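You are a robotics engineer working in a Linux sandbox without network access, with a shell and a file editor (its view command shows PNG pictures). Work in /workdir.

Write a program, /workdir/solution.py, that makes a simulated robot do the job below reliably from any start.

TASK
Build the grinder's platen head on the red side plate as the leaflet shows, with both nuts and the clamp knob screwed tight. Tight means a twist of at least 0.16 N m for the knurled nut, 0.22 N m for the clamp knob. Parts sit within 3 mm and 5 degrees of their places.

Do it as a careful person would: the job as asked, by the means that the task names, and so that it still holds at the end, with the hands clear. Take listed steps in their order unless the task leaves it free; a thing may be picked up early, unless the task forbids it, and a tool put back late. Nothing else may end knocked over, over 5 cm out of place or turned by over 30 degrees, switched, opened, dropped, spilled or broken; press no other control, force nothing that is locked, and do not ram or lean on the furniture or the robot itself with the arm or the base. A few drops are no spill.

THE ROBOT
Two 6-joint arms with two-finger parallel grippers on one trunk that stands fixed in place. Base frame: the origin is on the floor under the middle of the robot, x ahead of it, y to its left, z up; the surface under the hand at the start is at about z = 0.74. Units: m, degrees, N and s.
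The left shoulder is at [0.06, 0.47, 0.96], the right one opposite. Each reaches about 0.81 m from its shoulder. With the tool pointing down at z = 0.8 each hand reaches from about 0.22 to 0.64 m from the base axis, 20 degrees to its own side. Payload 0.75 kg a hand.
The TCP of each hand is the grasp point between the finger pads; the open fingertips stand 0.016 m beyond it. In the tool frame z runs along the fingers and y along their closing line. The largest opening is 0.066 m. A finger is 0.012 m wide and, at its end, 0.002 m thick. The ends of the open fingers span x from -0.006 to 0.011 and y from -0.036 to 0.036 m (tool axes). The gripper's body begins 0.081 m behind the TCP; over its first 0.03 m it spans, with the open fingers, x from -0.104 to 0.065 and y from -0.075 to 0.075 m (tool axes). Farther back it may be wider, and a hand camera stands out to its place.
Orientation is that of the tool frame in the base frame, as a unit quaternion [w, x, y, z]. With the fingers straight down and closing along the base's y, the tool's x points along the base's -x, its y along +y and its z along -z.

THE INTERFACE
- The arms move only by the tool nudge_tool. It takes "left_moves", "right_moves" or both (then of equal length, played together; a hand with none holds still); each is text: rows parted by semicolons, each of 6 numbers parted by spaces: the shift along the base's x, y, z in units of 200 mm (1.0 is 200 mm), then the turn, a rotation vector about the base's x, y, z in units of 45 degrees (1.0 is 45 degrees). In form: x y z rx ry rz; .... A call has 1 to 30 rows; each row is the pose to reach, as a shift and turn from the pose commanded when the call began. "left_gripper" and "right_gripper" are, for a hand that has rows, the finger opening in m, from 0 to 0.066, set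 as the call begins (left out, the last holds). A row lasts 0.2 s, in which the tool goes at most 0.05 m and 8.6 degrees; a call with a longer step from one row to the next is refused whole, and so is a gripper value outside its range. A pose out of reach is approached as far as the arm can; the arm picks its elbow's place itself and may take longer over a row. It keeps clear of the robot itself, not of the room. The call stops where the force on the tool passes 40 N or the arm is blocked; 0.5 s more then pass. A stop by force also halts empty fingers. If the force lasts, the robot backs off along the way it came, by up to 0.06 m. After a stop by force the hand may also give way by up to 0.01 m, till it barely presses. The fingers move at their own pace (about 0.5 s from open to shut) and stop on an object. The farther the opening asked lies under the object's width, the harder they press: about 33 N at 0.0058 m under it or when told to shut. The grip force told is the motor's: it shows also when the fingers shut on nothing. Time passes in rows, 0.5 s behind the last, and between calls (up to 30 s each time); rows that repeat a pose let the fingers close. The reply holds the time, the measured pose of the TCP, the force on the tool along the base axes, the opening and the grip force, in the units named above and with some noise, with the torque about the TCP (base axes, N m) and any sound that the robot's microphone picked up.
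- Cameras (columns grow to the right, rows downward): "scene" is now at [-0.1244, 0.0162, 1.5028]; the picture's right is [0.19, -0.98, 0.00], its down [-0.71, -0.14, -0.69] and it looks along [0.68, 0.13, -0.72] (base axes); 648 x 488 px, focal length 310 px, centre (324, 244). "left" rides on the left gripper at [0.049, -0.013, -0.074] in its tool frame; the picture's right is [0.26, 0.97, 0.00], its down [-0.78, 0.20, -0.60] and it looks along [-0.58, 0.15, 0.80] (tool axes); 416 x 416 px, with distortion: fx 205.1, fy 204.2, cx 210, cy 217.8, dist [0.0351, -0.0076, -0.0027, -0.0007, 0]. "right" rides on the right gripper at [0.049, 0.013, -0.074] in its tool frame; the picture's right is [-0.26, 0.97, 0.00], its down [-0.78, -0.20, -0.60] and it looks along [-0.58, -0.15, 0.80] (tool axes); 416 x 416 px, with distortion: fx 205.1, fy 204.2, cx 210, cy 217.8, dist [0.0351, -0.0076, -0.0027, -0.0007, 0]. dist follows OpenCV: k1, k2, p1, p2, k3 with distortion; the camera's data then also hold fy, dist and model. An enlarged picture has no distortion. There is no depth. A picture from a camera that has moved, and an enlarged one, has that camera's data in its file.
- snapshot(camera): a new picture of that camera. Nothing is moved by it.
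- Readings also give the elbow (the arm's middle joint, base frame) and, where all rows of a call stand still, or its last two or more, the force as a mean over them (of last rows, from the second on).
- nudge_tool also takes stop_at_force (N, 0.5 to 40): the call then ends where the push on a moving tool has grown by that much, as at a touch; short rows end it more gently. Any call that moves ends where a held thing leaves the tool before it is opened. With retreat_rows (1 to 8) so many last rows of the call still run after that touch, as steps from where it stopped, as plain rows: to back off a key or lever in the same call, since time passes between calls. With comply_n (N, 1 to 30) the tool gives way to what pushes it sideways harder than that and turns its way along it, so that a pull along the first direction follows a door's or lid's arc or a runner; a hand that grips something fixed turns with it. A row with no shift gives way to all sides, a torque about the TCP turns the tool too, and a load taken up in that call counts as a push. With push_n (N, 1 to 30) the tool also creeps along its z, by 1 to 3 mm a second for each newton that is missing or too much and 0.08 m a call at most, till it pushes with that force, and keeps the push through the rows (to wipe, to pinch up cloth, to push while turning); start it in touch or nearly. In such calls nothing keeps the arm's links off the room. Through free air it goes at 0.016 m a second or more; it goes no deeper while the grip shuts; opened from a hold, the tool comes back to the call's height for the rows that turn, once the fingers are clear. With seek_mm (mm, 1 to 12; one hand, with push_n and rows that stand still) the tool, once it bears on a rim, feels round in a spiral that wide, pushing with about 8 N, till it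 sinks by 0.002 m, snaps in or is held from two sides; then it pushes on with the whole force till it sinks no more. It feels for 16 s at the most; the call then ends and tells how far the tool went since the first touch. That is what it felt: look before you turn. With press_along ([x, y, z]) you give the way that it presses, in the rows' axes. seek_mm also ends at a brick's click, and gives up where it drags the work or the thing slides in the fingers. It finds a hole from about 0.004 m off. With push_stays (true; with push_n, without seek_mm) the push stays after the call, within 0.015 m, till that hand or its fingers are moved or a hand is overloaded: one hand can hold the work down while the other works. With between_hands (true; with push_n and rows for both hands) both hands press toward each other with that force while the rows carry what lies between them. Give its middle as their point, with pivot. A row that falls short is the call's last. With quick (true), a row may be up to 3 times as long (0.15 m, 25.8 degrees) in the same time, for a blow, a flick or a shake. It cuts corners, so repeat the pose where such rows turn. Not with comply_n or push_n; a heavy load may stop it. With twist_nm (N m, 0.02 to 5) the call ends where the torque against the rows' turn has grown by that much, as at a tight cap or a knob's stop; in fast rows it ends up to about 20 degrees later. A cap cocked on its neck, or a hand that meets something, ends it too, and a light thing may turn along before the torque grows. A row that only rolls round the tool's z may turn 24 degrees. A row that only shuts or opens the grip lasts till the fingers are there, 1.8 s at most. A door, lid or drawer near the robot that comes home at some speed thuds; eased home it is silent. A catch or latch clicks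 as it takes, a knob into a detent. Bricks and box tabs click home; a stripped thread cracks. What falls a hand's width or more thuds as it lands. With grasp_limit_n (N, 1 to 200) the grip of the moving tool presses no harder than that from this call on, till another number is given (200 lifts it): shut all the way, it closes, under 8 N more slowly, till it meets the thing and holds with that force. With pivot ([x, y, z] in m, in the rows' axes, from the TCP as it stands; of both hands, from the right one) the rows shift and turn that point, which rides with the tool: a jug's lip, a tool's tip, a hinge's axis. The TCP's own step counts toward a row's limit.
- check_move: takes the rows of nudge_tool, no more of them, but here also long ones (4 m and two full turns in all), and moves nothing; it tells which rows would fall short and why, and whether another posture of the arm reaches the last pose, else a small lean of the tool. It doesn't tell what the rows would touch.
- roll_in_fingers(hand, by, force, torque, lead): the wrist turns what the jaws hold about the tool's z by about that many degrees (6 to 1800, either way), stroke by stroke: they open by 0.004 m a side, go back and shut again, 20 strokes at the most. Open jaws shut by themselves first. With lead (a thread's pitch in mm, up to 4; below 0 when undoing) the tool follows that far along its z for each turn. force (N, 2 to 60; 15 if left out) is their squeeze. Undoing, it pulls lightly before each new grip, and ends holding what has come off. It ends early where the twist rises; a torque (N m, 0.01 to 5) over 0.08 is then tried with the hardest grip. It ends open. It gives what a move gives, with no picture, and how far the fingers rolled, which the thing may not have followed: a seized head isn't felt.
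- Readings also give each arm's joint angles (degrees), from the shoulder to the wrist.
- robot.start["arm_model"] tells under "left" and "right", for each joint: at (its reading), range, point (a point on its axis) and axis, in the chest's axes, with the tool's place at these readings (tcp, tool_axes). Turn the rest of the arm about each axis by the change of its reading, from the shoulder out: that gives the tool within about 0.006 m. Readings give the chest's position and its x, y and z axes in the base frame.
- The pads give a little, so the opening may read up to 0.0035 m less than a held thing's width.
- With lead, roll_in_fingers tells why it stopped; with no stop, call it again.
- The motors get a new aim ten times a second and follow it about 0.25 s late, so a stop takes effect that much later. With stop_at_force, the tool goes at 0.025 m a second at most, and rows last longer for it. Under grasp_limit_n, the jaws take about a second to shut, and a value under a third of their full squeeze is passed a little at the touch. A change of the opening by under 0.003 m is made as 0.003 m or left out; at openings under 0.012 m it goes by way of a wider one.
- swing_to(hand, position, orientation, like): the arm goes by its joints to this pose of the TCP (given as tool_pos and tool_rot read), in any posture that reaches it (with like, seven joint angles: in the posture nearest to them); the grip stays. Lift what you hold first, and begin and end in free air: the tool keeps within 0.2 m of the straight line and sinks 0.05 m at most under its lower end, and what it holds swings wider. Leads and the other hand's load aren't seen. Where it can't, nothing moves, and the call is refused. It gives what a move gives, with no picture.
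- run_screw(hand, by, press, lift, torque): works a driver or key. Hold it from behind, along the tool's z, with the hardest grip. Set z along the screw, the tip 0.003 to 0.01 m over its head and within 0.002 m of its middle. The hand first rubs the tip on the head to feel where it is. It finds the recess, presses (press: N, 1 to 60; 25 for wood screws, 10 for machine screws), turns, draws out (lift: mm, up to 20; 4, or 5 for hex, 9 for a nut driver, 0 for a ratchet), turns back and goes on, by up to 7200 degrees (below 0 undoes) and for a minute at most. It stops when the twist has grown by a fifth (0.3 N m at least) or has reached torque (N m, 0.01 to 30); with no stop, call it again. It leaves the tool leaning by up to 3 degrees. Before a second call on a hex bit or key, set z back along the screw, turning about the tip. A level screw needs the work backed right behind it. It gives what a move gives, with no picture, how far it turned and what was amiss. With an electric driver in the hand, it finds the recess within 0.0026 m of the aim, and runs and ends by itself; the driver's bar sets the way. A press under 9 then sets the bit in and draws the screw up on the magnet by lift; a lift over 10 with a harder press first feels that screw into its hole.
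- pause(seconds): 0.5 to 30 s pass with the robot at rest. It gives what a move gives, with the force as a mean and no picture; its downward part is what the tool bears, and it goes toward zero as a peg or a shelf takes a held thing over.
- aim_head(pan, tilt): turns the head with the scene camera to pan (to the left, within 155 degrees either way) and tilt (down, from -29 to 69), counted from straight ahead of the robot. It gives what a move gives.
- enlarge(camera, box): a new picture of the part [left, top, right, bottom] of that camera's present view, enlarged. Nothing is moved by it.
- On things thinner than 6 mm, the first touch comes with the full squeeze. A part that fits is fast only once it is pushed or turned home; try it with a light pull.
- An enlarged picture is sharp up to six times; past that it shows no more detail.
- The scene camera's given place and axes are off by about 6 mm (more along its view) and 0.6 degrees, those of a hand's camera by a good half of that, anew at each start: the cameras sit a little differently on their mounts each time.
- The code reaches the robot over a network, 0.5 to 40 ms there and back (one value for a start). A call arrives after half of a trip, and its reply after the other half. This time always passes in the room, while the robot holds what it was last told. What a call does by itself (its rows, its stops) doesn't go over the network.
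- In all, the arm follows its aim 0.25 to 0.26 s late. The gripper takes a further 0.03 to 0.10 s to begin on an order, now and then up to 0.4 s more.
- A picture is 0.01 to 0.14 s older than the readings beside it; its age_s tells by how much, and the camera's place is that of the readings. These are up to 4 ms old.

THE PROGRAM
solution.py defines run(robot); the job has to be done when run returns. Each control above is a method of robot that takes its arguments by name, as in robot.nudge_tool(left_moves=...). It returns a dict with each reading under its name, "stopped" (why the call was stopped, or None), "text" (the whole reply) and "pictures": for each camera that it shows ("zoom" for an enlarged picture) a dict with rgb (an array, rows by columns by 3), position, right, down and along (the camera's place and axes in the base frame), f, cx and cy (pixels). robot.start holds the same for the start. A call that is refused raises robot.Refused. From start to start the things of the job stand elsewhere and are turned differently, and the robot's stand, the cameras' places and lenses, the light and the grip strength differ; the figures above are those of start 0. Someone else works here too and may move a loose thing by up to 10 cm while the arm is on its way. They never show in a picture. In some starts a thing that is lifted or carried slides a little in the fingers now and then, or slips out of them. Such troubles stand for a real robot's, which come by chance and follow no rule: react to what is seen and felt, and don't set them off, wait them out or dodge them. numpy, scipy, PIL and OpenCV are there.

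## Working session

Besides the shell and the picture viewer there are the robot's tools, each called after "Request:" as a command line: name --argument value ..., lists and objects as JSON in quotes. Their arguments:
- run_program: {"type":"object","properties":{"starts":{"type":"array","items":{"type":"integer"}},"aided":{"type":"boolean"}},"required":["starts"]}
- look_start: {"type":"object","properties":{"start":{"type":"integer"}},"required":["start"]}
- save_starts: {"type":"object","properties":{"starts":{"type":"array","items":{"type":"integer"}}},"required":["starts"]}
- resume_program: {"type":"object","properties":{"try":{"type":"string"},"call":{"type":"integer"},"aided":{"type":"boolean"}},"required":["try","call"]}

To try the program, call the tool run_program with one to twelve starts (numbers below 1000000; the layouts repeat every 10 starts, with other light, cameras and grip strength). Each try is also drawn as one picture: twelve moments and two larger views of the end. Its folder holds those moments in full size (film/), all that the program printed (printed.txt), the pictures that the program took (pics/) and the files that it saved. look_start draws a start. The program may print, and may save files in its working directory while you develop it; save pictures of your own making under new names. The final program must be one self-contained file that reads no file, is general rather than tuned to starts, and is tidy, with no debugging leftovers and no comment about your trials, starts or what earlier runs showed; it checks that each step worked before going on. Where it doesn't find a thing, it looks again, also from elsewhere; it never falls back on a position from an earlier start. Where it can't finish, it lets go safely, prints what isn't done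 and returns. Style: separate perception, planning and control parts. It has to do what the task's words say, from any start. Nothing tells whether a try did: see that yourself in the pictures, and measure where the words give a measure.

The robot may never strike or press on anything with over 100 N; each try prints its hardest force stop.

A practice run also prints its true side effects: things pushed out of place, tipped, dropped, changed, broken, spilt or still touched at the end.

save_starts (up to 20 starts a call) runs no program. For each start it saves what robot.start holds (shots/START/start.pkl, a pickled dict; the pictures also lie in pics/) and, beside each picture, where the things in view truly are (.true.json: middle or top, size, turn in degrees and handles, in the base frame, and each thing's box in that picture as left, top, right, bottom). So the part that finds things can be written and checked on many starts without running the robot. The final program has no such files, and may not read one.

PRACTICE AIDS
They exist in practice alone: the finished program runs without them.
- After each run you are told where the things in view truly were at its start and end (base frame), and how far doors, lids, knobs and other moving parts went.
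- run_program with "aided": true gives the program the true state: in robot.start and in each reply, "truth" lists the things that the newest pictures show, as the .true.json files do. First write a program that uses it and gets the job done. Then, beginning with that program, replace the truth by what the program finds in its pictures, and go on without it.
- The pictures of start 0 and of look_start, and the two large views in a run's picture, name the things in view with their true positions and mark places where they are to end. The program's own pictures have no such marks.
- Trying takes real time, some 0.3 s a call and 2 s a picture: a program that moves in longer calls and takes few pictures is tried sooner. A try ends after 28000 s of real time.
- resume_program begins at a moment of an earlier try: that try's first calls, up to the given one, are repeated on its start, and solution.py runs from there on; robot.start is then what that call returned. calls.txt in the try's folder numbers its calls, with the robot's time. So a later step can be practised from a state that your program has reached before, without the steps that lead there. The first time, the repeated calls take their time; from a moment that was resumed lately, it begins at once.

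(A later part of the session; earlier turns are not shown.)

```bash
cd /workdir; cat src/40_perception.py
```

```text
# ======================================================================================
# Perception
# ======================================================================================

TABLE_GREY = 170

Samples = namedtuple("Samples", "points normals cues")
Fit = namedtuple("Fit", "pose quality count information")
# The score of a sighting rates its outline and its colour; the quality, its outline alone.
Sighting = namedtuple("Sighting", "kind pose score quality view")


class View:
    """An undistorted picture, its camera's pose and the solids that may hide things in it."""

    def __init__(self, picture, gains=1.0):
        self.rgb = picture["rgb"]  #DBG
        self.image = cv2.GaussianBlur((picture["rgb"] * gains).astype(np.float32), (0, 0), 0.8)
        left, _, right = np.linalg.svd(
            np.column_stack([picture["right"], picture["down"], picture["along"]]))
        self.eye = frame(picture["position"], left @ right)
        self.focal = picture["f"]
        self.centre = np.array([picture["cx"], picture["cy"]]) - 0.5
        self.size = np.array(self.image.shape[1::-1])
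        self.screens = []

    def project(self, points):
        """The pixels of points that are given in the camera's frame."""
        return points[..., :2] / np.maximum(points[..., 2:], MM) * self.focal + self.centre

    def pixels(self, points):
        return self.project(apply(inverse(self.eye), points))

    def shows(self, pixels, margin=3):
        return ((pixels > margin) & (pixels < self.size - 1 - margin)).all(-1)

    def on_level(self, pixels, height):
        """Where the rays through these pixels meet a level plane."""
        flat = (np.asarray(pixels, float) - self.centre) / self.focal
        rays = np.concatenate([flat, np.ones_like(flat[..., :1])], -1) @ self.eye[:3, :3].T
        return self.eye[:3, 3] + rays * (height - self.eye[2, 3]) / np.minimum(rays[..., 2:], -0.05)

    @lru_cache(maxsize=6)
    def colour(self, name, give=0.0):
        return colour_map(self.image, name, give)

    @lru_cache(maxsize=4)
    def blurred(self, blur):
        return cv2.GaussianBlur(self.image, (0, 0), blur)


def sample(image, pixels):
    """The image's values at a 2-D array of pixels."""
    return cv2.remap(image, pixels.astype(np.float32), None, cv2.INTER_LINEAR, borderMode=cv2.BORDER_REPLICATE)


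def batches(rows, size):
    return [rows[k:k + size] for k in range(0, len(rows), size)]


def ramp(value, low, high):
    return np.clip((value - low) / (high - low), 0, 1)


def white_balance(view):
    """The gains of the three colours that make the table a fixed grey."""
    pixels = view.pixels(grid(np.arange(0.25, 0.8, 0.01), span(0.6, 0.01), (TABLE,)))
    colours = sample(view.image, pixels[view.shows(pixels)][None])[0]
    colours = colours[np.argsort(colours[:, 2])]
    return TABLE_GREY / colours[int(0.6 * len(colours)):int(0.85 * len(colours))].mean(0)


def colour_map(image, name, give):
    """How surely each pixel has the named colour, from 0 to 1; give allows for what metal mirrors."""
    red, green, blue = np.moveaxis(image, -1, 0)
    light, top = image.mean(-1) / TABLE_GREY, image.max(-1) + 10
    warmth = (red - blue) / top
    hue = (green - blue) / np.maximum(red - blue, 1)        # from 0 for red to 1 for yellow
    maps = {
        "red": lambda: ramp(warmth, 0.35, 0.6) * ramp(hue, 0.35, 0.26),
        "orange": lambda: ramp(warmth + give, 0.45, 0.6) * ramp(np.abs(hue - 0.4), 0.15, 0.08),
        "brass": lambda: ramp(warmth, 0.45, 0.62) * ramp(hue + give, 0.48, 0.56),
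        "blue": lambda: ramp(warmth, -0.2, -0.5),
        "black": lambda: ramp(light, 0.42, 0.28) * ramp(np.abs(warmth), 0.5, 0.35),
        "steel": lambda: ramp(np.abs(warmth) - give, 0.28, 0.17) * ramp(light + give / 2, 0.3, 0.45),
        "grey": lambda: ramp(np.abs(warmth), 0.25, 0.15) * ramp(light, 0.86, 0.72),
    }
    return maps[name]().astype(np.float32)


def hidden(eye, points, solids, margin):
    """Which points lie behind or inside one of the solids, each grown by the margin."""
    result = np.zeros(len(points), bool)
    for planes in solids:
        outside = planes[:, :3] @ eye + planes[:, 3] - margin
        nearing = -(points - eye) @ planes[:, :3].T
        crossing = outside / np.where(np.abs(nearing) < 1e-12, 1e-12, nearing)
        enter = np.where(nearing > -1e-12, crossing, 0).max(1)
        leave = np.where(nearing > -1e-12, 1, crossing).min(1)
        result |= np.maximum(enter, 0) < np.minimum(leave, 1)
    return result


def outline(view, points, spacing):
    """Evenly spaced points, with their normals, on the outline of points in the camera's frame."""
    points = points[points[:, 2] > 10 * MM]
    if len(points) < 3:
        return np.zeros((0, 3)), np.zeros((0, 2))
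    hull = cv2.convexHull(view.project(points).astype(np.float32), returnPoints=False)[:, 0]
    heads, tails = points[hull], points[np.roll(hull, -1)]
    sides = view.project(tails) - view.project(heads)
    lengths = np.linalg.norm(sides, axis=1)
    ends = np.r_[0, np.cumsum(lengths)]
    along = np.arange(spacing / 2, min(ends[-1], 2e4), spacing)
    k = np.searchsorted(ends, along) - 1
    share = ((along - ends[k]) / lengths[k])[:, None]
    share = share * heads[k, 2:] / (share * heads[k, 2:] + (1 - share) * tails[k, 2:])
    return heads[k] * (1 - share) + tails[k] * share, sides[k, ::-1] * [1, -1] / lengths[k, None]


def visible_edges(view, shape, pose, spacing=4):
    """The outline points of a shape, in its own frame, that the view should show."""
    seen = inverse(view.eye) @ pose
    parts = [outline(view, apply(seen, points), spacing) for points, _ in shape.features]
    cues = np.vstack([np.tile(cue, (len(part[0]), 1))
                      for part, (_, cue) in zip(parts, shape.features)])
    points, normals = (np.vstack(column) for column in zip(*parts))
    keep = view.shows(view.project(points))
    points, normals, cues = apply(inverse(seen), points[keep]), normals[keep], cues[keep]
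    keep = ~hidden(inverse(seen)[:3, 3], points, shape.solids, -0.4 * MM)
    keep &= ~hidden(view.eye[:3, 3], apply(pose, points), view.screens, 1 * MM)
    return Samples(points[keep], normals[keep], cues[keep])


def contrast(change, cues):
    """How well a colour change, taken outward over an edge, agrees with the expected one."""
    return np.where(cues.any(-1), -(change * cues).sum(-1), 0.8 * np.linalg.norm(change, axis=-1))


def edge_support(view, pixels, edges, blur):
    """For each row of pixels, how well the picture has the edges there, from 0 to 1."""
    image, step = view.blurred(blur), edges.normals * blur
    change = sample(image, pixels + step) - sample(image, pixels - step)
    strength = np.maximum(contrast(change, edges.cues), 0)
    return (strength / (strength + 16)).mean(-1)


def edge_offsets(view, pixels, edges, reach):
    """How far out along its normal each edge is found within reach, and how surely."""
    steps = np.arange(-reach - 1, reach + 1.01, 0.5)
    lines = pixels[:, None] + steps[:, None] * edges.normals[:, None]
    across = (edges.normals[:, ::-1] * [1, -1])[:, None]
    profile = sum(sample(view.image, lines + k * across) for k in (-1.2, 0, 1.2)) / 3
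    strength = contrast(profile[:, 2:] - profile[:, :-2], edges.cues[:, None])
    before, middle, after = strength[:, :-2], strength[:, 1:-1], strength[:, 2:]
    peaks = middle * ((middle >= before) & (middle > after))
    steps = steps[2:-2]
    best = np.argmax(peaks * np.exp(-0.5 * (steps / (0.7 * reach)) ** 2), 1)
    at = np.arange(len(best)), best
    bend = np.minimum(before[at] - 2 * middle[at] + after[at], -1e-6)
    offsets = steps[best] + np.clip(0.25 * (before[at] - after[at]) / bend, -0.5, 0.5)
    return offsets, ramp(peaks[at], 2, 10)


def refine(views, shape, pose, spread, reaches, prior=None):
    """Fits a shape's pose to the edges in the views.

    The spread tells how far it may shift and turn, in base axes, from the prior pose.
    """
    prior = pose if prior is None else prior
    stiffness = 1 / np.maximum(spread, 1e-7) ** 2
    stray = shape.rough * views[0].focal / np.linalg.norm(pose[:3, 3] - views[0].eye[:3, 3])
    for reach in np.add(reaches, stray):
        rows = []
        for view in views:
            edges = visible_edges(view, shape, pose)
            if len(edges.points) < 4:
                continue
            points = apply(pose, edges.points)
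            pixels = view.pixels(points)
            pull = np.stack([((view.pixels(points + nudge) - pixels) * edges.normals).sum(1) / 1e-6
                             for nudge in np.eye(3) * 1e-6], 1)
            rows.append((np.c_[pull, np.cross(points - pose[:3, 3], pull)],
                         *edge_offsets(view, pixels, edges, reach)))
        if not rows:
            return Fit(pose, 0.0, 0, np.zeros((6, 6)))
        slopes, offsets, sureness = (np.concatenate(column) for column in zip(*rows))
        drift, step = difference(pose, prior), np.zeros(6)
        for _ in range(6):
            weights = sureness / (1 + ((offsets - slopes @ step) / (0.3 * reach)) ** 2) / 4
            information = slopes.T @ (slopes * weights[:, None])
            step = np.linalg.solve(information + np.diag(stiffness),
                                   slopes.T @ (weights * offsets) - stiffness * drift)
        pose = displaced(pose, step)
    agreeing = (np.abs(offsets - slopes @ step) < 1.2 + stray) & (sureness > 0.2)
    return Fit(pose, agreeing.mean(), agreeing.sum(), information)


def sweep(view, shape, pose, moves, blur):
    """The best edge support after one of these small shifts and turns, and the pose that has it."""
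    edges = visible_edges(view, shape, pose, 6)
    if len(edges.points) < 4:
        return 0.0, pose
    edges = Samples(*(column[::len(column) // 150 + 1] for column in edges))
    arms, support = edges.points @ pose[:3, :3].T, []
    for batch in batches(moves, 400):
        turns = Rotation.from_rotvec(batch[:, 3:]).as_matrix()
        points = arms @ turns.transpose(0, 2, 1) + (pose[:3, 3] + batch[:, :3])[:, None]
        support.append(edge_support(view, view.pixels(points), edges, blur))
    support = np.concatenate(support)
    return support.max(), displaced(pose, moves[support.argmax()])


def shifts(xs=(0,), ys=(0,), zs=(0,), yaws=(0,)):
    return grid(xs, ys, zs, (0,), (0,), yaws)


def freedom(level, vertical, tilt=0.0, yaw=0.0):
    return np.array([level, level, vertical, tilt, tilt, yaw])


def colour_match(view, kind, pose, places):
    """How well a part, turned as in pose, would explain the colours at each of these places."""
    colours = view.colour(kind.colour)
    inner, outer = (view.pixels(places[:, None] + points @ pose[:3, :3].T)
                    for points in (kind.coloured, kind.plain))
    match = sample(colours, inner).mean(1) - sample(colours, outer).mean(1)
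    return match * view.shows(inner).all(1)


def spot_plate(view):
    """The rough place of the red plate: the largest red patch."""
    count, _, stats, middles = cv2.connectedComponentsWithStats(
        (view.colour("red") > 0.6).astype(np.uint8))
    for k in 1 + np.argsort(-stats[1:count, cv2.CC_STAT_AREA])[:3]:
        place = view.on_level(middles[k], PLATE_TOP)
        distance = np.linalg.norm(place - view.eye[:3, 3])
        if 0.006 < stats[k, cv2.CC_STAT_AREA] * (distance / view.focal) ** 2 < 0.04:
            yield place


def fit_plate(view, place):
    """The plate's pose in a close view from the scene camera, given its rough place."""
    fits = []
    for yaw in span(40 * DEG, 20 * DEG):
        pose = frame(place) @ turn(2, yaw) @ frame((-20 * MM, 0, 0))
        moves = shifts(span(18 * MM, 3 * MM), span(12 * MM, 3 * MM), yaws=span(9 * DEG, 3 * DEG))
        _, pose = sweep(view, Shape(PLATE.features[:1]), pose, moves, 3)
        fits.append(refine([view], PLATE, pose, freedom(20 * MM, 8 * MM, 0.6 * DEG, 0.1),
                           (10, 8, 6, 4, 3, 2)))
    return max(fits, key=lambda fit: fit.quality)


def colour_peaks(view, kind, level, count):
    """The poses on a level where the colours suit a part best."""
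    corners = view.on_level(grid((0, view.size[0]), (0, view.size[1])), level)
    low = np.maximum(corners.min(0), (0.2, -0.65, 0))
    high = np.minimum(corners.max(0), (0.85, 0.65, 1))
    step = 4 * MM if kind is PLATEN else 1.5 * MM
    places = grid(np.arange(low[0], high[0], step), np.arange(low[1], high[1], step), (level,))
    places = places[view.shows(view.pixels(places), -40)]
    if not len(places):
        return
    turns = [turn(2, yaw) for yaw in (span(72 * DEG, 8 * DEG) if kind is PLATEN else (0,))]
    matches = np.hstack([[colour_match(view, kind, pose, batch) for pose in turns]
                         for batch in batches(places, 4000)])
    for _ in range(count * (3 if kind is PLATEN else 1)):
        k, best = np.unravel_index(matches.argmax(), matches.shape)
        if matches[k, best] < (0.35 if kind is PLATEN else 0.15):
            return
        yield frame(places[best]) @ turns[k], matches[k, best]
        matches[max(k - 2, 0):k + 3, apart(places, places[best]) < kind.radius + 6 * MM] = 0


def fit_fingertips(view, opening):
    """The fingertips' true pose in a view whose camera is given in the frame of the tips."""
    shape, near = fingertip_shape(opening), span(9 * MM, 1.5 * MM)
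    _, start = sweep(view, shape, np.eye(4), shifts(near, near, near), 3)
    return refine([view], shape, start, freedom(5 * MM, 5 * MM), (8, 5, 3, 2))


def fit_fixture(views, shape, pose, slack):
    """The apparent pose of the plate and what is on it, seen by a camera off by about slack."""
    view, start = views[0], pose
    blur = 1.0
    if slack > 3 * MM:
        near = span(slack, slack / 9)
        blur = max(1.5, 0.07 * slack * view.focal / np.linalg.norm(pose[:3, 3] - view.eye[:3, 3]))
        _, start = sweep(view, shape, pose, shifts(near, near, span(slack / 2, slack / 4),
                                                   span(3 * slack, 1.5 * slack)), blur)
    spread = freedom(slack, slack, 2 * slack, 2 * slack)
    reaches = (3 * blur + 3, 2 * blur + 3, blur + 3, 3, 2, 2)
    return refine(views, shape, start, spread, reaches, pose)


def tint(view, kind, pose):
    """Whether a part in this pose would have its colour, from 0 to 1."""
    pixels = view.pixels(np.array([apply(pose @ end, kind.coloured) for end in kind.ends]))
    strict, lenient = (ramp(sample(view.colour(kind.any_side, give), pixels).mean(1).max(), 0.1, 0.5)
                       for give in (0.0, 0.2))
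    return max(strict, 0.8 * lenient)


def fit_part(view, kind, pose, moves, spread):
    """The sighting of a part that is near the given pose, after about one of these moves."""
    size = np.linalg.norm(pose[:3, 3] - view.eye[:3, 3]) / view.focal
    blur = round(max(np.abs(moves[:, :2]).max() / size / 20, 1.2), 1)
    _, start = sweep(view, kind.shape, pose, moves, blur)
    fit = refine([view], kind.shape, start, spread, (2 * blur + 3, 2 * blur + 2, blur + 2, 2.5, 2))
    quality = fit.quality * ramp(fit.count, 5, 15)
    return Sighting(kind, fit.pose if kind is PLATEN else unspun(fit.pose, pose),
                    quality * tint(view, kind, fit.pose), quality, view)


def nearby(kind, slack):
    """The moves of a part that is up to slack off sideways."""
    near = span(slack, max(slack / 12, 0.5 * MM))
    return shifts(near, near, yaws=span(12 * DEG, 3 * DEG) if kind is PLATEN else (0,))


def fit_close(view, kind, guesses, slack, spread):
    """The sighting of a part in a close view, where it is up to slack beside one of the guesses."""
    sightings = []
    for guess in guesses:
        sightings.append(fit_part(view, kind, guess, nearby(kind, slack), spread))
        if sightings[-1].score > 0.85:
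            break
    return max(sightings, key=by_score)


def fit_on_pin(view, kind, seat, reach):
    """The sighting of a part that may be anywhere on its pin, up to reach above its seat."""
    near = span(2 * MM, 1 * MM)
    return max((fit_part(view, kind, raised(seat, height), shifts(near, near, span(4 * MM, 1 * MM)),
                         freedom(2 * MM, 4 * MM, 3 * DEG, 1 * DEG))
                for height in np.arange(0, reach + 4 * MM, 7 * MM)), key=by_score)


def sight_parts(view, kind, count):
    """Sightings of parts that stand as they are laid out: on their pegs or on the table."""
    level = PEG_SEAT if any(kind in kinds for kinds in BOARDS) else TABLE
    moves = nearby(kind, (12 if kind is PLATEN else 4) * MM)
    for pose, match in colour_peaks(view, kind, level, count):
        sighting = fit_part(view, kind, pose, moves, freedom(4 * MM, 1 * MM, 0, 6 * DEG))
        yield sighting._replace(score=match * sighting.score)


def overlap(a, b):
    """Whether two sightings claim the same pixels."""
    for one, other in ((a, b), (b, a)):
        probes = apply(one.pose, one.kind.coloured)
        solids = other.kind.shape.at(other.pose).solids
        if hidden(one.view.eye[:3, 3], probes, solids, 0).mean() > 0.6:
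            return True
    return False


def find_parts(views):
    """The most convincing sightings, no more of a kind than there are."""
    sightings = [sighting for kind, count in STOCK.items() for view in views
                 for sighting in sight_parts(view, kind, 2 * count + 3)]
    found = []
    for sighting in sorted(sightings, key=by_score, reverse=True):
        room = STOCK[sighting.kind] - sum(other.kind is sighting.kind for other in found)
        if room and sighting.score > 0.4 and not any(overlap(sighting, other) for other in found):
            found.append(sighting)
    return found


def busy_spots(view, kind, around, reach):
    """Level places within reach where a part's colour and unexplained edges come together."""
    step = min(kind.radius, 36 * MM) / 6
    axis = span(reach, step)
    places = around + grid(axis, axis, (0,))
    pixels = view.pixels(places)
    free = view.shows(pixels)
    free[free] = ~hidden(view.eye[:3, 3], places[free], view.screens, 3 * MM)
    blur = round(max(step * view.focal / np.linalg.norm(around - view.eye[:3, 3]) / 4, 0.5), 1)
    slopes = np.gradient(view.blurred(blur), axis=(0, 1))
    edges = ramp(blur * np.sqrt((slopes[0] ** 2 + slopes[1] ** 2).sum(-1)), 2, 12).astype(np.float32)
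    colour, detail = (cv2.GaussianBlur(sample(image, pixels.reshape(len(axis), -1, 2))
                                       * free.reshape(len(axis), -1), (0, 0), 3.5).ravel()
                      for image in (view.colour(kind.any_side), edges))
    interest = colour * detail
    while interest.max() > 0.004:
        best = interest.argmax()
        yield places[best]
        interest[apart(places, places[best]) < 7 * step] = 0


def postures(kind):
    """The turns in which a dropped part may come to rest."""
    if kind is PLATEN:
        tilts = DEG * np.array([(0, 0), (18, 0), (-18, 0), (0, 15), (0, -15), (-72, 0), (-90, 0), (-106, 0)])
        return [turn(2, yaw) @ turn(1, pitch) @ turn(0, roll)
                for yaw in np.arange(0, 360, 10) * DEG for pitch, roll in tilts]
    return [turn(2, 2 * np.pi * k / count) @ turn(1, tilt * DEG)
            for tilt, count in ((0, 1), (22, 7), (45, 13), (68, 17), (85, 29)) for k in range(count)]


def plausibility(view, kind, pose):
    """From 0 to 1: is a part in this pose in view, and clear of the table and of other things?"""
    skin = apply(pose, kind.skin[::3])
    shown = view.shows(view.pixels(skin)) & ~hidden(view.eye[:3, 3], skin, view.screens, -1 * MM)
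    depth = max(-(skin @ planes[:, :3].T + planes[:, 3]).max(1).min() for planes in view.screens + FURNITURE)
    return ramp(shown.mean(), 0.2, 0.7) * ramp(depth, 12 * MM, 5 * MM)


def refit_stray(view, kind, pose, slack):
    """Sightings of a part near this pose. One that may as well stand upright is taken to do so."""
    guesses = [(pose, 8 * DEG, 0.88)]
    if lean(pose) < 25 * DEG:
        guesses.append((frame(apply(pose, kind.middle)) @ turn(2, heading(pose)) @ frame(-kind.middle), 0, 1))
    sightings = []
    for guess, tilt, prior in guesses:
        seen = fit_part(view, kind, guess, nearby(kind, slack), freedom(5 * MM, 5 * MM, tilt, 8 * DEG))
        sightings.append(seen._replace(score=prior * seen.score * plausibility(view, kind, seen.pose)))
    return max(sightings, key=by_score)


def fit_stray(view, kind, place, levels):
    """Sightings, in different postures, of a part that shows at about this place."""
    step, pixel, centring = min(kind.radius, 40 * MM) / 8, view.pixels(place), frame(-kind.middle)
    shape, lean_by = kind.shape.at(centring), span(8 * DEG, 8 * DEG)
    blur = round(max(0.7 * step * view.focal / np.linalg.norm(place - view.eye[:3, 3]), 1.2), 1)

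    def best_of(poses, moves, count, unlike):
        swept = [sweep(view, shape, pose, moves, blur) for pose in poses]
        rated = [(support * tint(view, kind, pose @ centring) * plausibility(view, kind, pose @ centring), pose)
                 for support, pose in swept]
        chosen, axes = [], [0, 2] if kind is PLATEN else [2]
        for _, pose in sorted(rated, key=first, reverse=True):
            if all((pose[:3, axes] * other[:3, axes]).sum(0).min() < np.cos(unlike) for other in chosen):
                chosen.append(pose)
        return chosen[:count]

    poses = [frame(view.on_level(pixel, level - apply(posture @ centring, kind.skin)[:, 2].min())) @ posture
             for level in levels for posture in postures(kind)]
    poses = best_of(poses, shifts(span(8 * step, step), span(8 * step, step)), 14, 2 * DEG)
    near = span(step, step)
    poses = best_of(poses, grid(near, near, span(8 * MM, 4 * MM), lean_by, lean_by, span(8 * DEG, 4 * DEG)),
                    6, 12 * DEG)
    return [refit_stray(view, kind, pose @ centring, 3 * step) for pose in poses]


def sight_strays(view, kind, bench, around, reach, count):
    """Sightings of a part in any posture, on the table, a board, the plate or an axle; the best first."""
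    sightings = []
    for levels, there, wider, least in (
            ((TABLE, TABLE + 13 * MM), lambda place: place[0] < LEAFLET, 0, 0),
            ((PLATE_TOP,), bench.over_plate, 20 * MM, 0),
            ((PLATE_TOP + 66 * MM, PLATE_TOP + 75 * MM), bench.over_axle, 20 * MM, 0.8)):
        spots = busy_spots(view, kind, np.r_[around[:2], np.mean(levels) + 10 * MM], reach + wider)
        for place in islice(filter(there, islice(spots, 30)), count):
            sightings += [seen for seen in fit_stray(view, kind, place, levels)
                          if seen.score > least and not bench.knows(kind, seen.pose)]
    return sorted(sightings, key=by_score, reverse=True)


def agreed(sightings, views):
    """The posture of a part that suits two views best, as it is fitted in the last of them."""
    pairs = [[refit_stray(view, sighting.kind, sighting.pose, 8 * MM) for view in views] for sighting in sightings]
    return max((second._replace(score=(one.score + second.score) / 2
                                * ramp(abs(one.pose[:3, 2] @ second.pose[:3, 2]), np.cos(35 * DEG), np.cos(12 * DEG)))
                for one, second in pairs), key=by_score)


def distinct(sightings, last, refuted):
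    """The fair sightings at new and separate places; the best, and those near the last known place, first."""
    def middle(sighting):
        return apply(sighting.pose, sighting.kind.middle)

    chosen = []
    for sighting in sorted(sightings, key=lambda each: 0.6 * apart(middle(each), last) - each.score):
        rivals = chosen + (refuted if sighting.score < 0.8 else [])
        if sighting.score > 0.45 and all(apart(middle(sighting), middle(other)) > 25 * MM for other in rivals):
            chosen.append(sighting)
    return chosen


def bare_table(view, places):
    """For each place, the radius within which the table is bare."""
    radii = np.arange(0, 101, 5)
    discs = places[:, None] + lathe([(radius, 0) for radius in radii], sides=32)
    shades = np.log(sample(view.image, view.pixels(discs)) + 6)
    shades -= np.median(shades.reshape(-1, 3), axis=0)
    bare = (np.abs(shades.mean(-1)) < 0.3) & (np.ptp(shades, axis=-1) < 0.16)
    rings = bare.reshape(len(places), len(radii), 32).sum(-1) >= 31
    return np.cumprod(rings, axis=1).sum(1) * 5 * MM - 5 * MM
```

```bash
cd /workdir; cat src/50_planning.py src/60_control.py
```

```text
# ======================================================================================
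# Planning
# ======================================================================================

WIDEST = 0.066
HOVER = 16 * MM
SEATED = 2.8 * MM               # how far the rim of a seated part may seem to stand proud
CRUISE = TABLE + 105 * MM       # above every loose part
LOW_CRUISE = TABLE + 25 * MM    # a heavy part is not lifted higher than it has to be
HEAVY_RESERVE = 14 * DEG        # nor is it carried on a stretched arm
LONGEST_STROKE = 150 * DEG
HOPELESS = 1000                 # the cost of a plan that would run into something

# The pitch of a thread, how far a part runs down it and the twist that makes the part tight.
Thread = namedtuple("Thread", "pitch travel torque")
THREADS = {NUT: Thread(1.5 * MM, 9 * MM, 0.16), KNOB: Thread(1.25 * MM, 7.5 * MM, 0.22)}

# How high above a part's underside the fingertips hold it.
HOLDS = {SPACER: 3.5 * MM, BEARING: 4.3 * MM, SLEEVE: 20 * MM, BLACK_WHEEL: 26 * MM,
         BLUE_WHEEL: 26 * MM, WASHER: 0, NUT: 2.5 * MM, KNOB: 63 * MM, PLATEN: 42 * MM}

# A goal for a part: its pose there, how far above that it starts onto its pin, and its thread.
# A spot on the table has no pin.
Seat = namedtuple("Seat", "pose entry thread")

# How a hand carries a part: the part's poses at both ends; the hand's pose in the part's frame
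# as the fingers shut and as they hold it; their opening; the angle of one stroke of screwing.
Carry = namedtuple("Carry", "cost side source goal approach grasp opening stroke")


def assembly_steps(plate):
    """The leaflet's steps in their order, as (kind, where, seat)."""
    def seat(kind, where, height, pin):
        return Seat(plate @ frame(where + UP * height), pin - height, THREADS.get(kind))

    wheels = {"left": BLACK_WHEEL, "right": BLUE_WHEEL}
    steps = []
    for kind, height in ((SPACER, 0), (BEARING, 12), (SLEEVE, 22), (None, 16),
                         (BEARING, 58), (WASHER, 68), (NUT, 73.5)):
        for side, axle in AXLES.items():
            part = kind or wheels[side]
            steps.append((part, "on the %s axle" % side, seat(part, axle, height * MM, AXLE_TOP)))
    return steps + [(PLATEN, "on its pins", seat(PLATEN, STUD, 0, STUD_TOP)),
                    (KNOB, "on the stud", seat(KNOB, STUD, PLATEN_FOOT, STUD_TOP))]


def proud(kind, pose, seat):
    """How far a part's rim stands above where it should, if the part is on the seat's pin."""
    if apart(pose[:3, 3], seat.pose[:3, 3]) > 5.5 * MM or lean(pose) > 15 * DEG:
        return None
    return pose[2, 3] - seat.pose[2, 3] + min(kind.radius, 16 * MM) * np.sin(lean(pose))


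def gate(kind, seat):
    """The height above its seat at which a part has to be in line; a wheel's is that of its bearing."""
    return 6 * MM if kind in (BLACK_WHEEL, BLUE_WHEEL) else seat.entry


def grip_width(kind):
    return 6 * MM if kind is PLATEN else 2 * kind.radius


def hand_pose(position, azimuth, tilt):
    """Fingers down, the camera looking toward the azimuth, the tips leaning that way by tilt."""
    return frame(position) @ turn(2, azimuth) @ turn(1, np.pi - tilt)


def bearing_to(calibration, place):
    """The azimuth of a place as seen from an arm's shoulder."""
    x, y, _ = place - calibration.kinematics.shoulder
    return np.arctan2(y, x)


def clearances(points, solids, margins=0.0):
    """How far the points, less their margins, stay beside or above each solid."""
    return np.array([((points @ planes[:, :3].T + planes[:, 3])[:, planes[:, 2] > -0.5].max(1) - margins).min()
                     for planes in solids])


def ring_grasp(kind, tilt):
    """The hand's pose, in a round part's frame, with the fingers at this angle to its axis."""
    if abs(tilt) > 120 * DEG:
        return kind.ends[-1] @ ring_grasp(kind, np.copysign(np.pi, tilt) - tilt)
    if abs(tilt) > 60 * DEG:
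        return hand_pose(kind.middle + (np.sign(tilt) * min(kind.radius - 4 * MM, 8 * MM), 0, 0), 0, tilt)
    pad, most = min((kind.height - HOLDS[kind]) / 2, 6 * MM), kind.radius - 5.5 * MM
    return hand_pose((np.clip(pad * np.tan(tilt), -most, most), 0, HOLDS[kind] + 4 * MM * abs(np.sin(tilt))),
                     0, tilt)


class Planner:
    """Finds the least awkward way for one arm to carry one part to a seat."""

    def __init__(self, side, calibration, bench, thing):
        self.side, self.calibration, self.thing, self.misses = side, calibration, thing, bench.misses
        self.obstacles = bench.obstacles(thing)
        self.opening = min(max(grip_width(thing.kind) + 14 * MM, 32 * MM), WIDEST)
        self.points = hand_points(self.opening)
        self.margins = np.minimum(3 * MM - 0.12 * self.points[:, 2], 10 * MM)
        self.takes = {}

    def cost(self, pose, rise, ease):
        """How awkward a hand pose is, with the way up from it; ease is the reserve to aim at."""
        if pose[2, 2] > -np.cos(57 * DEG) or abs(pose[2, 1]) > 0.5:
            return np.inf
        spare = min(reserve(self.calibration.joints(raised(pose, height))) for height in (0, rise))
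        if spare < 4 * DEG:
            return np.inf
        body = apply(pose, self.points)
        cuts = -clearances(body, self.obstacles, self.margins)
        crowding = (np.maximum(cuts, 0) / (2 * MM)) ** 2 + (np.maximum(cuts - 5 * MM, 0) / (0.3 * MM)) ** 2
        overhang = max(body[:, 0].max() - max(pose[0, 3] + 0.04, 0.62), 0)
        return crowding.sum() + (max(ease - spare, 0) / (6 * DEG)) ** 2 + (overhang / 0.025) ** 2

    def take_cost(self, pose):
        again = sum(12 * np.exp(-np.sum((difference(pose, miss) / np.repeat([20 * MM, 25 * DEG], 3)) ** 2))
                    for miss in self.misses)
        return again + self.cost(pose, self.thing.skin[:, 2].max() - pose[2, 3] + 2 * HOVER, 22 * DEG)

    def put_cost(self, pose, seat):
        return self.cost(pose, seat.entry + HOVER, (36 if seat.entry else 22) * DEG)

    def turn_cost(self, pose):
        """The cost of fingers that do not close level, or not across the arm's line."""
        aside = np.angle(complex(pose[1, 1], -pose[0, 1]) / np.exp(1j * bearing_to(self.calibration, pose[:3, 3])))
        return (aside / (60 * DEG)) ** 2 + (pose[2, 1] / 0.1) ** 2

    def best_source(self, tilt):
        """The cost and the frame in which a round part is best taken."""
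        if tilt not in self.takes:
            grasp = ring_grasp(self.thing.kind, tilt)
            poses = [self.thing.pose @ end @ turn(2, roll)
                     for end in self.thing.ends for roll in np.arange(0, 360, 10) * DEG]
            self.takes[tilt] = min(((self.take_cost(pose @ grasp) + self.turn_cost(pose @ grasp), pose)
                                    for pose in poses), key=first)
        return self.takes[tilt]

    def best_goal(self, grasp, seat):
        """The cost, the pose and the stroke for a round part at its seat."""
        centre = frame(apply(seat.pose, self.thing.kind.middle))
        bearing = bearing_to(self.calibration, centre[:3, 3])
        asides = span((120 if seat.entry else 180) * DEG, 10 * DEG)
        poses = [centre @ turn(2, bearing + aside) @ inverse(centre) @ seat.pose for aside in asides]
        costs = np.array([self.put_cost(pose @ grasp, seat) + self.turn_cost(pose @ grasp) for pose in poses])
        if lean(seat.pose) > 45 * DEG:      # with a top toward the shoulder, it can be stood up next
            costs += 30 * (1 - np.cos(len(self.thing.ends) * (asides - np.pi)))
        counts = range(4, int(round(LONGEST_STROKE / (10 * DEG))) + 1) if seat.thread else (0,)
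        cost, last, count = min((costs[k - count:k + 1].max() + (count and (20 / count) ** 2), k, count)
                                for count in counts for k in range(count, len(costs)))
        return cost, poses[last], count * 10 * DEG

    def ring_plans(self, seat):
        tilts, best = (0, 8, 15, 22, 29, 36, -10), np.inf
        if lean(seat.pose) > 45 * DEG:
            tilts = (90, -90, 70, -70, 110, -110, 132, -132, 138, -138)
        elif self.thing.leaning:
            tilts = (0, 12, -12, 24, -24, 36, -36, 42, -42, 48, -48, 54, -54)
        for tilt in np.array(tilts) * DEG:
            grasp = ring_grasp(self.thing.kind, tilt)
            slant = ((np.pi - lean(seat.pose @ grasp)) / (10 * DEG)) ** 2
            take, source = self.best_source(tilt) if slant < best else (np.inf, None)
            if take + slant < best:
                put, goal, stroke = self.best_goal(grasp, seat)
                best = min(best, take + put + slant)
                yield Carry(take + put + slant, self.side, source, goal, grasp, grasp, self.opening, stroke)

    def platen_plans(self, seat):
        """The fingers pinch whichever wall stands up; to reach farther, they may tip it as they shut."""
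        pinch, source = frame((PLATEN_FACE, 0, HOLDS[PLATEN])), self.thing.pose
        if self.thing.fallen:
            pinch = frame((-4 * MM, 0, PLATEN_FOOT / 2)) @ turn(1, 90 * DEG)
        for azimuth, tilt in grid((90, -90), (-10, 0, 10, 20, 30, 40, 48)) * DEG:
            grasp = pinch @ hand_pose((0, 0, 0), azimuth, tilt)
            put = self.put_cost(seat.pose @ grasp, seat) + (tilt / (15 * DEG)) ** 2
            for tip in np.array([0, 7, 14, 21, 28]) * DEG:
                approach = pinch @ turn(1, -tip) @ inverse(pinch) @ grasp
                cost = put + self.take_cost(source @ approach) + (tip / (5 * DEG)) ** 2
                yield Carry(cost, self.side, source, seat.pose, approach, grasp, self.opening, 0.0)

    def plan(self, seat):
        plans = self.platen_plans if self.thing.kind is PLATEN else self.ring_plans
        return min(plans(seat), key=first, default=Carry(np.inf, *[None] * 7))


def staging_seats(bench, thing):
    """Bare spots on the table to stand a part on; either hand gets at the first of them."""
    kind = thing.kind
    spots = bench.free_spots[bench.free_spots[:, 0] > DECK + 20 * MM + kind.radius]
    room = spots[:, 2] - kind.radius
    for other in bench.having("loose"):
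        if other is not thing:
            room = np.minimum(room, apart(spots[:, None], other.skin).min(1) - kind.radius)
    crowding = (np.maximum(50 * MM - room, 0) / (10 * MM)) ** 2
    reach = np.hypot(spots[:, 0] - 0.06, np.abs(spots[:, 1]) + 0.47)
    strays = [np.maximum(reach - 0.53, 0) / 0.02]
    strays += [apart(spots, (0.38, y)) / 0.05 for y in (-0.33, -0.15, 0.15, 0.33)]
    return [Seat(frame((*spots[np.argmin(crowding + stray ** 2), :2], TABLE)), 0.0, None) for stray in strays]


def lying(kind, seat):
    """The seat of a part that lies on a spot: the platen on its face, a round part on its side."""
    if kind is PLATEN:
        return seat._replace(pose=seat.pose @ turn(1, -90 * DEG) @ inverse(PLATEN_HEEL))
    return seat._replace(pose=raised(seat.pose, kind.radius) @ turn(1, 90 * DEG) @ frame(-kind.middle))


def carries(calibrations, bench, thing, seats):
    """The better arm's carry of a part to each of these seats."""
    planners = [Planner(side, calibration, bench, thing) for side, calibration in calibrations.items()]
    return [min((planner.plan(seat) for planner in planners), key=first) for seat in seats]


def choose_carry(calibrations, bench, things, seat):
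    """Which of these parts goes next, how and where to.

    An upright part goes to the seat, or to a spot where the other hand can take it over.
    One that is not upright is stood up on a spot, or first laid there the right way round.
    """
    options = []
    for thing in things:
        spots = staging_seats(bench, thing)
        goals, stops, delay = [seat], spots[:1], 25
        if thing.leaning and proud(thing.kind, thing.pose, seat) is None:
            goals, stops, delay = spots, [lying(thing.kind, spot) for spot in spots], 70
        options += [(carry.cost, thing, carry, goal)
                    for carry, goal in zip(carries(calibrations, bench, thing, goals), goals)]
        if min(map(first, options)) < delay:
            continue
        rest = replace(bench, things=[other for other in bench.things if other is not thing], misses=[])
        for carry, stop in zip(carries(calibrations, bench, thing, stops), stops):
            if carry.cost + delay < min(map(first, options)):
                onward = min(carries(calibrations, rest, replace(thing, pose=carry.goal), goals), key=first)
                options.append((carry.cost + delay + min(onward.cost, HOPELESS / 2), thing, carry, stop))
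    return min(options, key=first)


def righting_push(calibration, obstacles, fallen):
    """The cost and the poses of a push, with shut fingers on its foot, that tips the platen upright."""
    def tipped(angle):
        return fallen @ PLATEN_HEEL @ turn(1, angle) @ inverse(PLATEN_HEEL)

    angles = np.linspace(-25 * DEG, lean(fallen) - 25 * DEG, 18)
    places = [apply(tipped(angle), MM * np.array([7, 0, 10])) for angle in angles]
    upright, points, options = tipped(lean(fallen)), hand_points(0.0), [(np.inf, None)]
    for aside, tilt in grid(span(90, 30), (0, 12, 24, 36, 48)) * DEG:
        poses = [hand_pose(place, bearing_to(calibration, places[0]) + aside, tilt) for place in places]
        poses.insert(0, raised(poses[0], 2 * HOVER))
        spare = min(reserve(calibration.joints(poses[k])) for k in (0, 1, -1))
        room = min(clearances(apply(poses[k], points), obstacles + PLATEN.shape.at(pose).solids).min()
                   for k, pose in ((1, fallen), (-1, upright)))
        if spare > 6 * DEG and room > 3 * MM:
            options.append(((tilt / (20 * DEG)) ** 2 + (aside / (80 * DEG)) ** 2 + 20 * MM / room, poses))
    blocked = clearances(apply(upright, PLATEN.skin), obstacles).min() < -12 * MM
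    return options[0] if blocked else min(options, key=first)


def vantage(calibration, obstacles, target, distance, earlier):
    """The cost and the pose of a hand that points at a target and sees it, unlike earlier eyes."""
    options, points = [(np.inf, None)], hand_points(WIDEST)
    probes = target + block((-10, 10), (-10, 10), (5,))
    seen_from = [(eye - target) / np.linalg.norm(eye - target) for eye in earlier]
    for aside, tilt, back in grid(span(120, 30), (-10, 5, 20, 35, 50), (0, 40, 100)) * (DEG, DEG, MM):
        pose = hand_pose(target, bearing_to(calibration, target) + aside, tilt) @ frame(-(distance + back) * UP)
        spare = reserve(calibration.joints(pose))
        body = apply(pose, points)
        if spare > 6 * DEG and body[:, 0].max() < LEAFLET and clearances(body, obstacles).min() > 15 * MM:
            eye = (pose @ inverse(calibration.tips_in_camera))[:3, 3]
            ray = (eye - target) / np.linalg.norm(eye - target)
            cost = (20 * hidden(eye, probes, obstacles, 0).mean() + ((tilt - 15 * DEG) / (25 * DEG)) ** 2
                    + (aside / (80 * DEG)) ** 2 + (max(20 * DEG - spare, 0) / (8 * DEG)) ** 2 + back / (20 * MM)
                    + sum(8 * np.exp(8 * (ray @ other - 1)) for other in seen_from))
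            options.append((cost, pose))
    return min(options, key=first)


def within_reach(calibration, pose, spare=3 * DEG):
    """The pose, drawn toward the shoulder until the joints have this reserve."""
    angle = bearing_to(calibration, pose[:3, 3])
    inward = -np.array([np.cos(angle), np.sin(angle), 0])
    for _ in range(40):
        lack = spare - reserve(calibration.joints(pose))
        if lack <= 0:
            break
        pose = frame(inward * min(0.4 + 0.3 * lack / DEG, 8) * MM) @ pose
    return pose


def route(calibration, obstacles, points, start, goal, heavy):
    """Hand poses that lead up from the start, over everything in the way and down to the goal."""
    def climb(pose, top):
        heights = np.linspace(0, top - pose[2, 3], int((top - pose[2, 3]) / (15 * MM)) + 2)
        return [pose] + [within_reach(calibration, raised(pose, height), spare) for height in heights[1:]]

    cruise, spare = (LOW_CRUISE, HEAVY_RESERVE) if heavy else (CRUISE, 3 * DEG)
    begin, end = calibration.joints(start), calibration.joints(goal)
    count = int(max(np.linalg.norm(goal[:3, 3] - start[:3, 3]) / 0.03,
                    np.abs(end - begin).max() / (6 * DEG))) + 1
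    arc = [calibration.tips(begin + (end - begin) * k / count) for k in range(count + 1)]
    hang = max(pose[2, 3] - apply(pose, points)[:, 2].min() for pose in arc)
    for floor in np.arange(cruise + hang, 1.08, 10 * MM):
        heights = np.maximum(np.linspace(start[2, 3], goal[2, 3], count + 1), floor)
        way = [within_reach(calibration, raised(pose, height - pose[2, 3]), spare)
               for pose, height in zip(arc, heights)]
        steps = [pose for a, b in zip(way, way[1:]) for pose in between(a, b, 12 * MM, 6 * DEG)]
        if all(clearances(apply(pose, points), obstacles).min() > 12 * MM for pose in steps):
            break
    return climb(start, heights[0])[1:] + way + climb(goal, heights[-1])[::-1]
# ======================================================================================
# Control
# ======================================================================================

# How far each joint sags and sticks: by itself, per N m of the arm's weight and per N m of a load.
SAG = np.array([[0, 0, 0, 0, 0, 0], [0, 0.145, 0.14, 0.8, 0.8, 0], [0, 0.26, 0.08, 0.3, 0.3, 0]]) * DEG
STICTION = np.array([[0.27, 0.29, 0.42, 0.05, 0.15, 0.2], [0, 0.055, 0, 0, 0, 0], [0, 0.09, 0.03, 0, 0, 0]]) * DEG
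LEARNING_RATES = np.array([0.4, 0.55, 0.25, 0.12, 0.12, 0.12])


def reading_pose(reply, side):
    w, x, y, z = reply[side + "_tool_rot"]
    return frame(reply[side + "_tool_pos"], Rotation.from_quat([x, y, z, w]).as_matrix())


class Camera:
    """Takes enlarged pictures of places in the room."""

    def __init__(self, robot, name):
        self.robot, self.name = robot, name
        self.lens = View(robot.start["pictures"][name])
        self.gains = white_balance(self.lens)

    def photo(self, eye, points=None):
        """A view that holds the points, or the whole picture, for a camera that is at eye."""
        size = self.lens.size.astype(float)
        box = np.r_[0, 0, size]
        if points is not None:
            pixels = np.clip(self.lens.project(apply(inverse(eye), points)), 0, size)
            half = size / 2 * np.clip((np.ptp(pixels, axis=0) / size).max(), 1 / 6, 1)
            middle = np.clip((pixels.min(0) + pixels.max(0)) / 2, half, size - half)
            box = np.clip(np.r_[middle - half, middle + half], 0, np.r_[size, size])
        reply = self.robot.enlarge(camera=self.name, box=box.round(1).tolist())
        return View(reply["pictures"]["zoom"], self.gains)


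class Arm:
    """Moves a hand's fingertips to true poses, allowing for sag and friction in the joints."""

    def __init__(self, robot, side):
        self.robot, self.side = robot, side
        self.kinematics = Kinematics(side)
        self.camera = Camera(robot, side)
        tool = reading_pose(robot.start, side)
        self.calibration = Calibration(self.kinematics, inverse(tool) @ self.camera.lens.eye)
        self.local = np.eye(4)      # a correction that holds near the last sighting
        self.leads = np.zeros((2, 6))       # learned extra aim of each joint, going down and up
        self.burden = 0.0           # the mass that the hand bears
        self.load = None            # the part in the hand
        self.held = None            # its pose in the frame of the fingertips
        self.take(robot.start)
        self.aim = self.joints
        self.course = self.joints, np.zeros(6)      # the last target and the way each joint went
        self.sure = False           # whether the aim is known to be the robot's own

    def take(self, reply):
        """Takes in the readings. The tool's pose is told more finely than the joint angles."""
        rough = np.delete(reply[self.side + "_joint angles"], 2) * DEG
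        weights = np.array([10.0] * 3 + [0.75] * 3)
        slopes = self.kinematics.jacobian(rough) * weights[:, None]
        miss = difference(reading_pose(reply, self.side), self.kinematics.tool(rough)) * weights
        self.joints = rough + np.linalg.solve(slopes.T @ slopes + np.eye(6), slopes.T @ miss)
        self.opening = reply[self.side + "_opening"]
        self.reply = reply

    @property
    def eye(self):
        return self.local @ self.calibration.camera(self.joints)

    @property
    def tips(self):
        return self.eye @ self.calibration.tips_in_camera

    def joints_for(self, tips):
        return self.calibration.joints(inverse(self.local) @ tips)

    def aim_for(self, joints, ways=np.zeros(6)):
        """The aim that brings the joints to these angles, each moving its way (-1, 0 or 1)."""
        torques = np.array([np.ones(6), self.kinematics.weight_torques(joints),
                            -9.81 * self.burden * self.kinematics.jacobian(joints)[2]])
        lead = self.leads.mean(0) + ways * (self.leads[1] - self.leads[0]) / 2
        return joints - (SAG * torques).sum(0) + ways * (STICTION * np.abs(torques)).sum(0) + lead

    def swing(self, tips):
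        """Goes to a pose in free air by an absolute order, after which the aim is known."""
        joints = self.aim_for(self.joints_for(tips))
        tool = self.kinematics.tool(joints)
        x, y, z, w = Rotation.from_matrix(tool[:3, :3]).as_quat().tolist()
        try:
            self.take(self.robot.swing_to(hand=self.side, position=tool[:3, 3].tolist(),
                                          orientation=[w, x, y, z],
                                          like=(np.insert(joints, 2, 0) / DEG).tolist()))
        except self.robot.Refused:
            return
        self.sure = not self.reply["stopped"]
        self.aim = joints if self.sure else self.joints

    def send(self, aims, opening=None):
        """Plays the joint aims as rows."""
        options = {} if opening is None else {self.side + "_gripper": float(opening)}
        path, last = [], self.aim
        for aim in aims:
            step = difference(self.kinematics.tool(aim), self.kinematics.tool(last))
            count = int(max(np.linalg.norm(step[:3]) / 0.045, np.linalg.norm(step[3:]) / (8 * DEG))) + 1
            path += [last + (aim - last) * k / count for k in range(1, count + 1)]
            last = aim
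        for k in range(0, len(path), 30):
            origin = self.kinematics.tool(self.aim)
            rows = [difference(self.kinematics.tool(aim), origin) / np.repeat([0.2, 45 * DEG], 3)
                    for aim in path[k:k + 30]]
            moves = "; ".join(" ".join("%.6f" % value for value in row) for row in rows)
            self.take(self.robot.nudge_tool(**{self.side + "_moves": moves}, **options))
            self.aim = path[k:k + 30][-1]
            self.sure &= "out of reach" not in self.reply["text"]
            if self.reply["stopped"]:
                self.aim, self.sure = self.joints, False
                raise Stopped("the %s hand was stopped: %s" % (self.side, self.reply["stopped"]))

    def follow(self, poses, free=True, opening=None, onward=False):
        """Moves the fingertips through the poses, one a row; free if nothing is touched.

        Onward, it goes on from where the last move was to end, so that no joint turns back.
        """
        last, ways = self.course if onward else (self.joints, np.zeros(6))
        start, aims = self.joints, []
        for pose in poses:
            target = self.joints_for(pose)
            if reserve(target) < -2 * DEG:
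                raise OutOfReach("a pose is out of the %s arm's reach" % self.side)
            moving = np.abs(target - last) > 0.04 * DEG
            ways, last = np.where(moving, np.sign(target - last), ways), np.where(moving, target, last)
            aims.append(self.aim_for(last, ways))
        aims += [aims[-1], aims[-1], self.aim_for(last)] if free else [aims[-1]]
        self.course = last, ways * (not free)
        self.send(aims, opening)
        note("follow", side=self.side, start=start, q=self.joints, target=last, aim=self.aim, ways=ways, droop=self.leads.mean(0), leads=self.leads, stiction=np.abs(self.aim_for(last, ways) - self.aim_for(last)), burden=self.burden, n=len(poses), free=free, err=difference(self.tips, poses[-1]), reply=self.reply)  #DBG
        if free and self.sure:
            short = np.clip(last - self.joints, -0.5 * DEG, 0.5 * DEG) * [ways < 0, ways > 0]
            self.leads = np.clip(0.97 * self.leads + LEARNING_RATES * short, -0.6 * DEG, 0.6 * DEG)

    def line(self, pose, step=8 * MM, free=True):
        self.follow(between(self.tips, pose, step, 3 * DEG), free)

    def settle(self, pose, level=0.9 * MM, vertical=2 * MM):
        """Goes straight to a pose in free air, and again until it is near enough."""
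        for attempt in range(7):
            miss = difference(pose, self.tips)
            error = max(np.linalg.norm(miss[:2]) / level, abs(miss[2]) / vertical,
                        np.linalg.norm(miss[3:]) / (0.8 * DEG))
            if error < 1 + 0.15 * max(attempt - 2, 0):
                return True
            self.line(pose)
        self.sure = False
        return error < 3

    def grip(self, opening):
        self.send([self.aim] * 4, opening)

    def photo(self, points=None, screens=()):
        view = self.camera.photo(self.eye, points)
        view.eye = self.eye
        view.screens = hand_shape(self.opening).at(self.tips).solids + list(screens)
        return view
```

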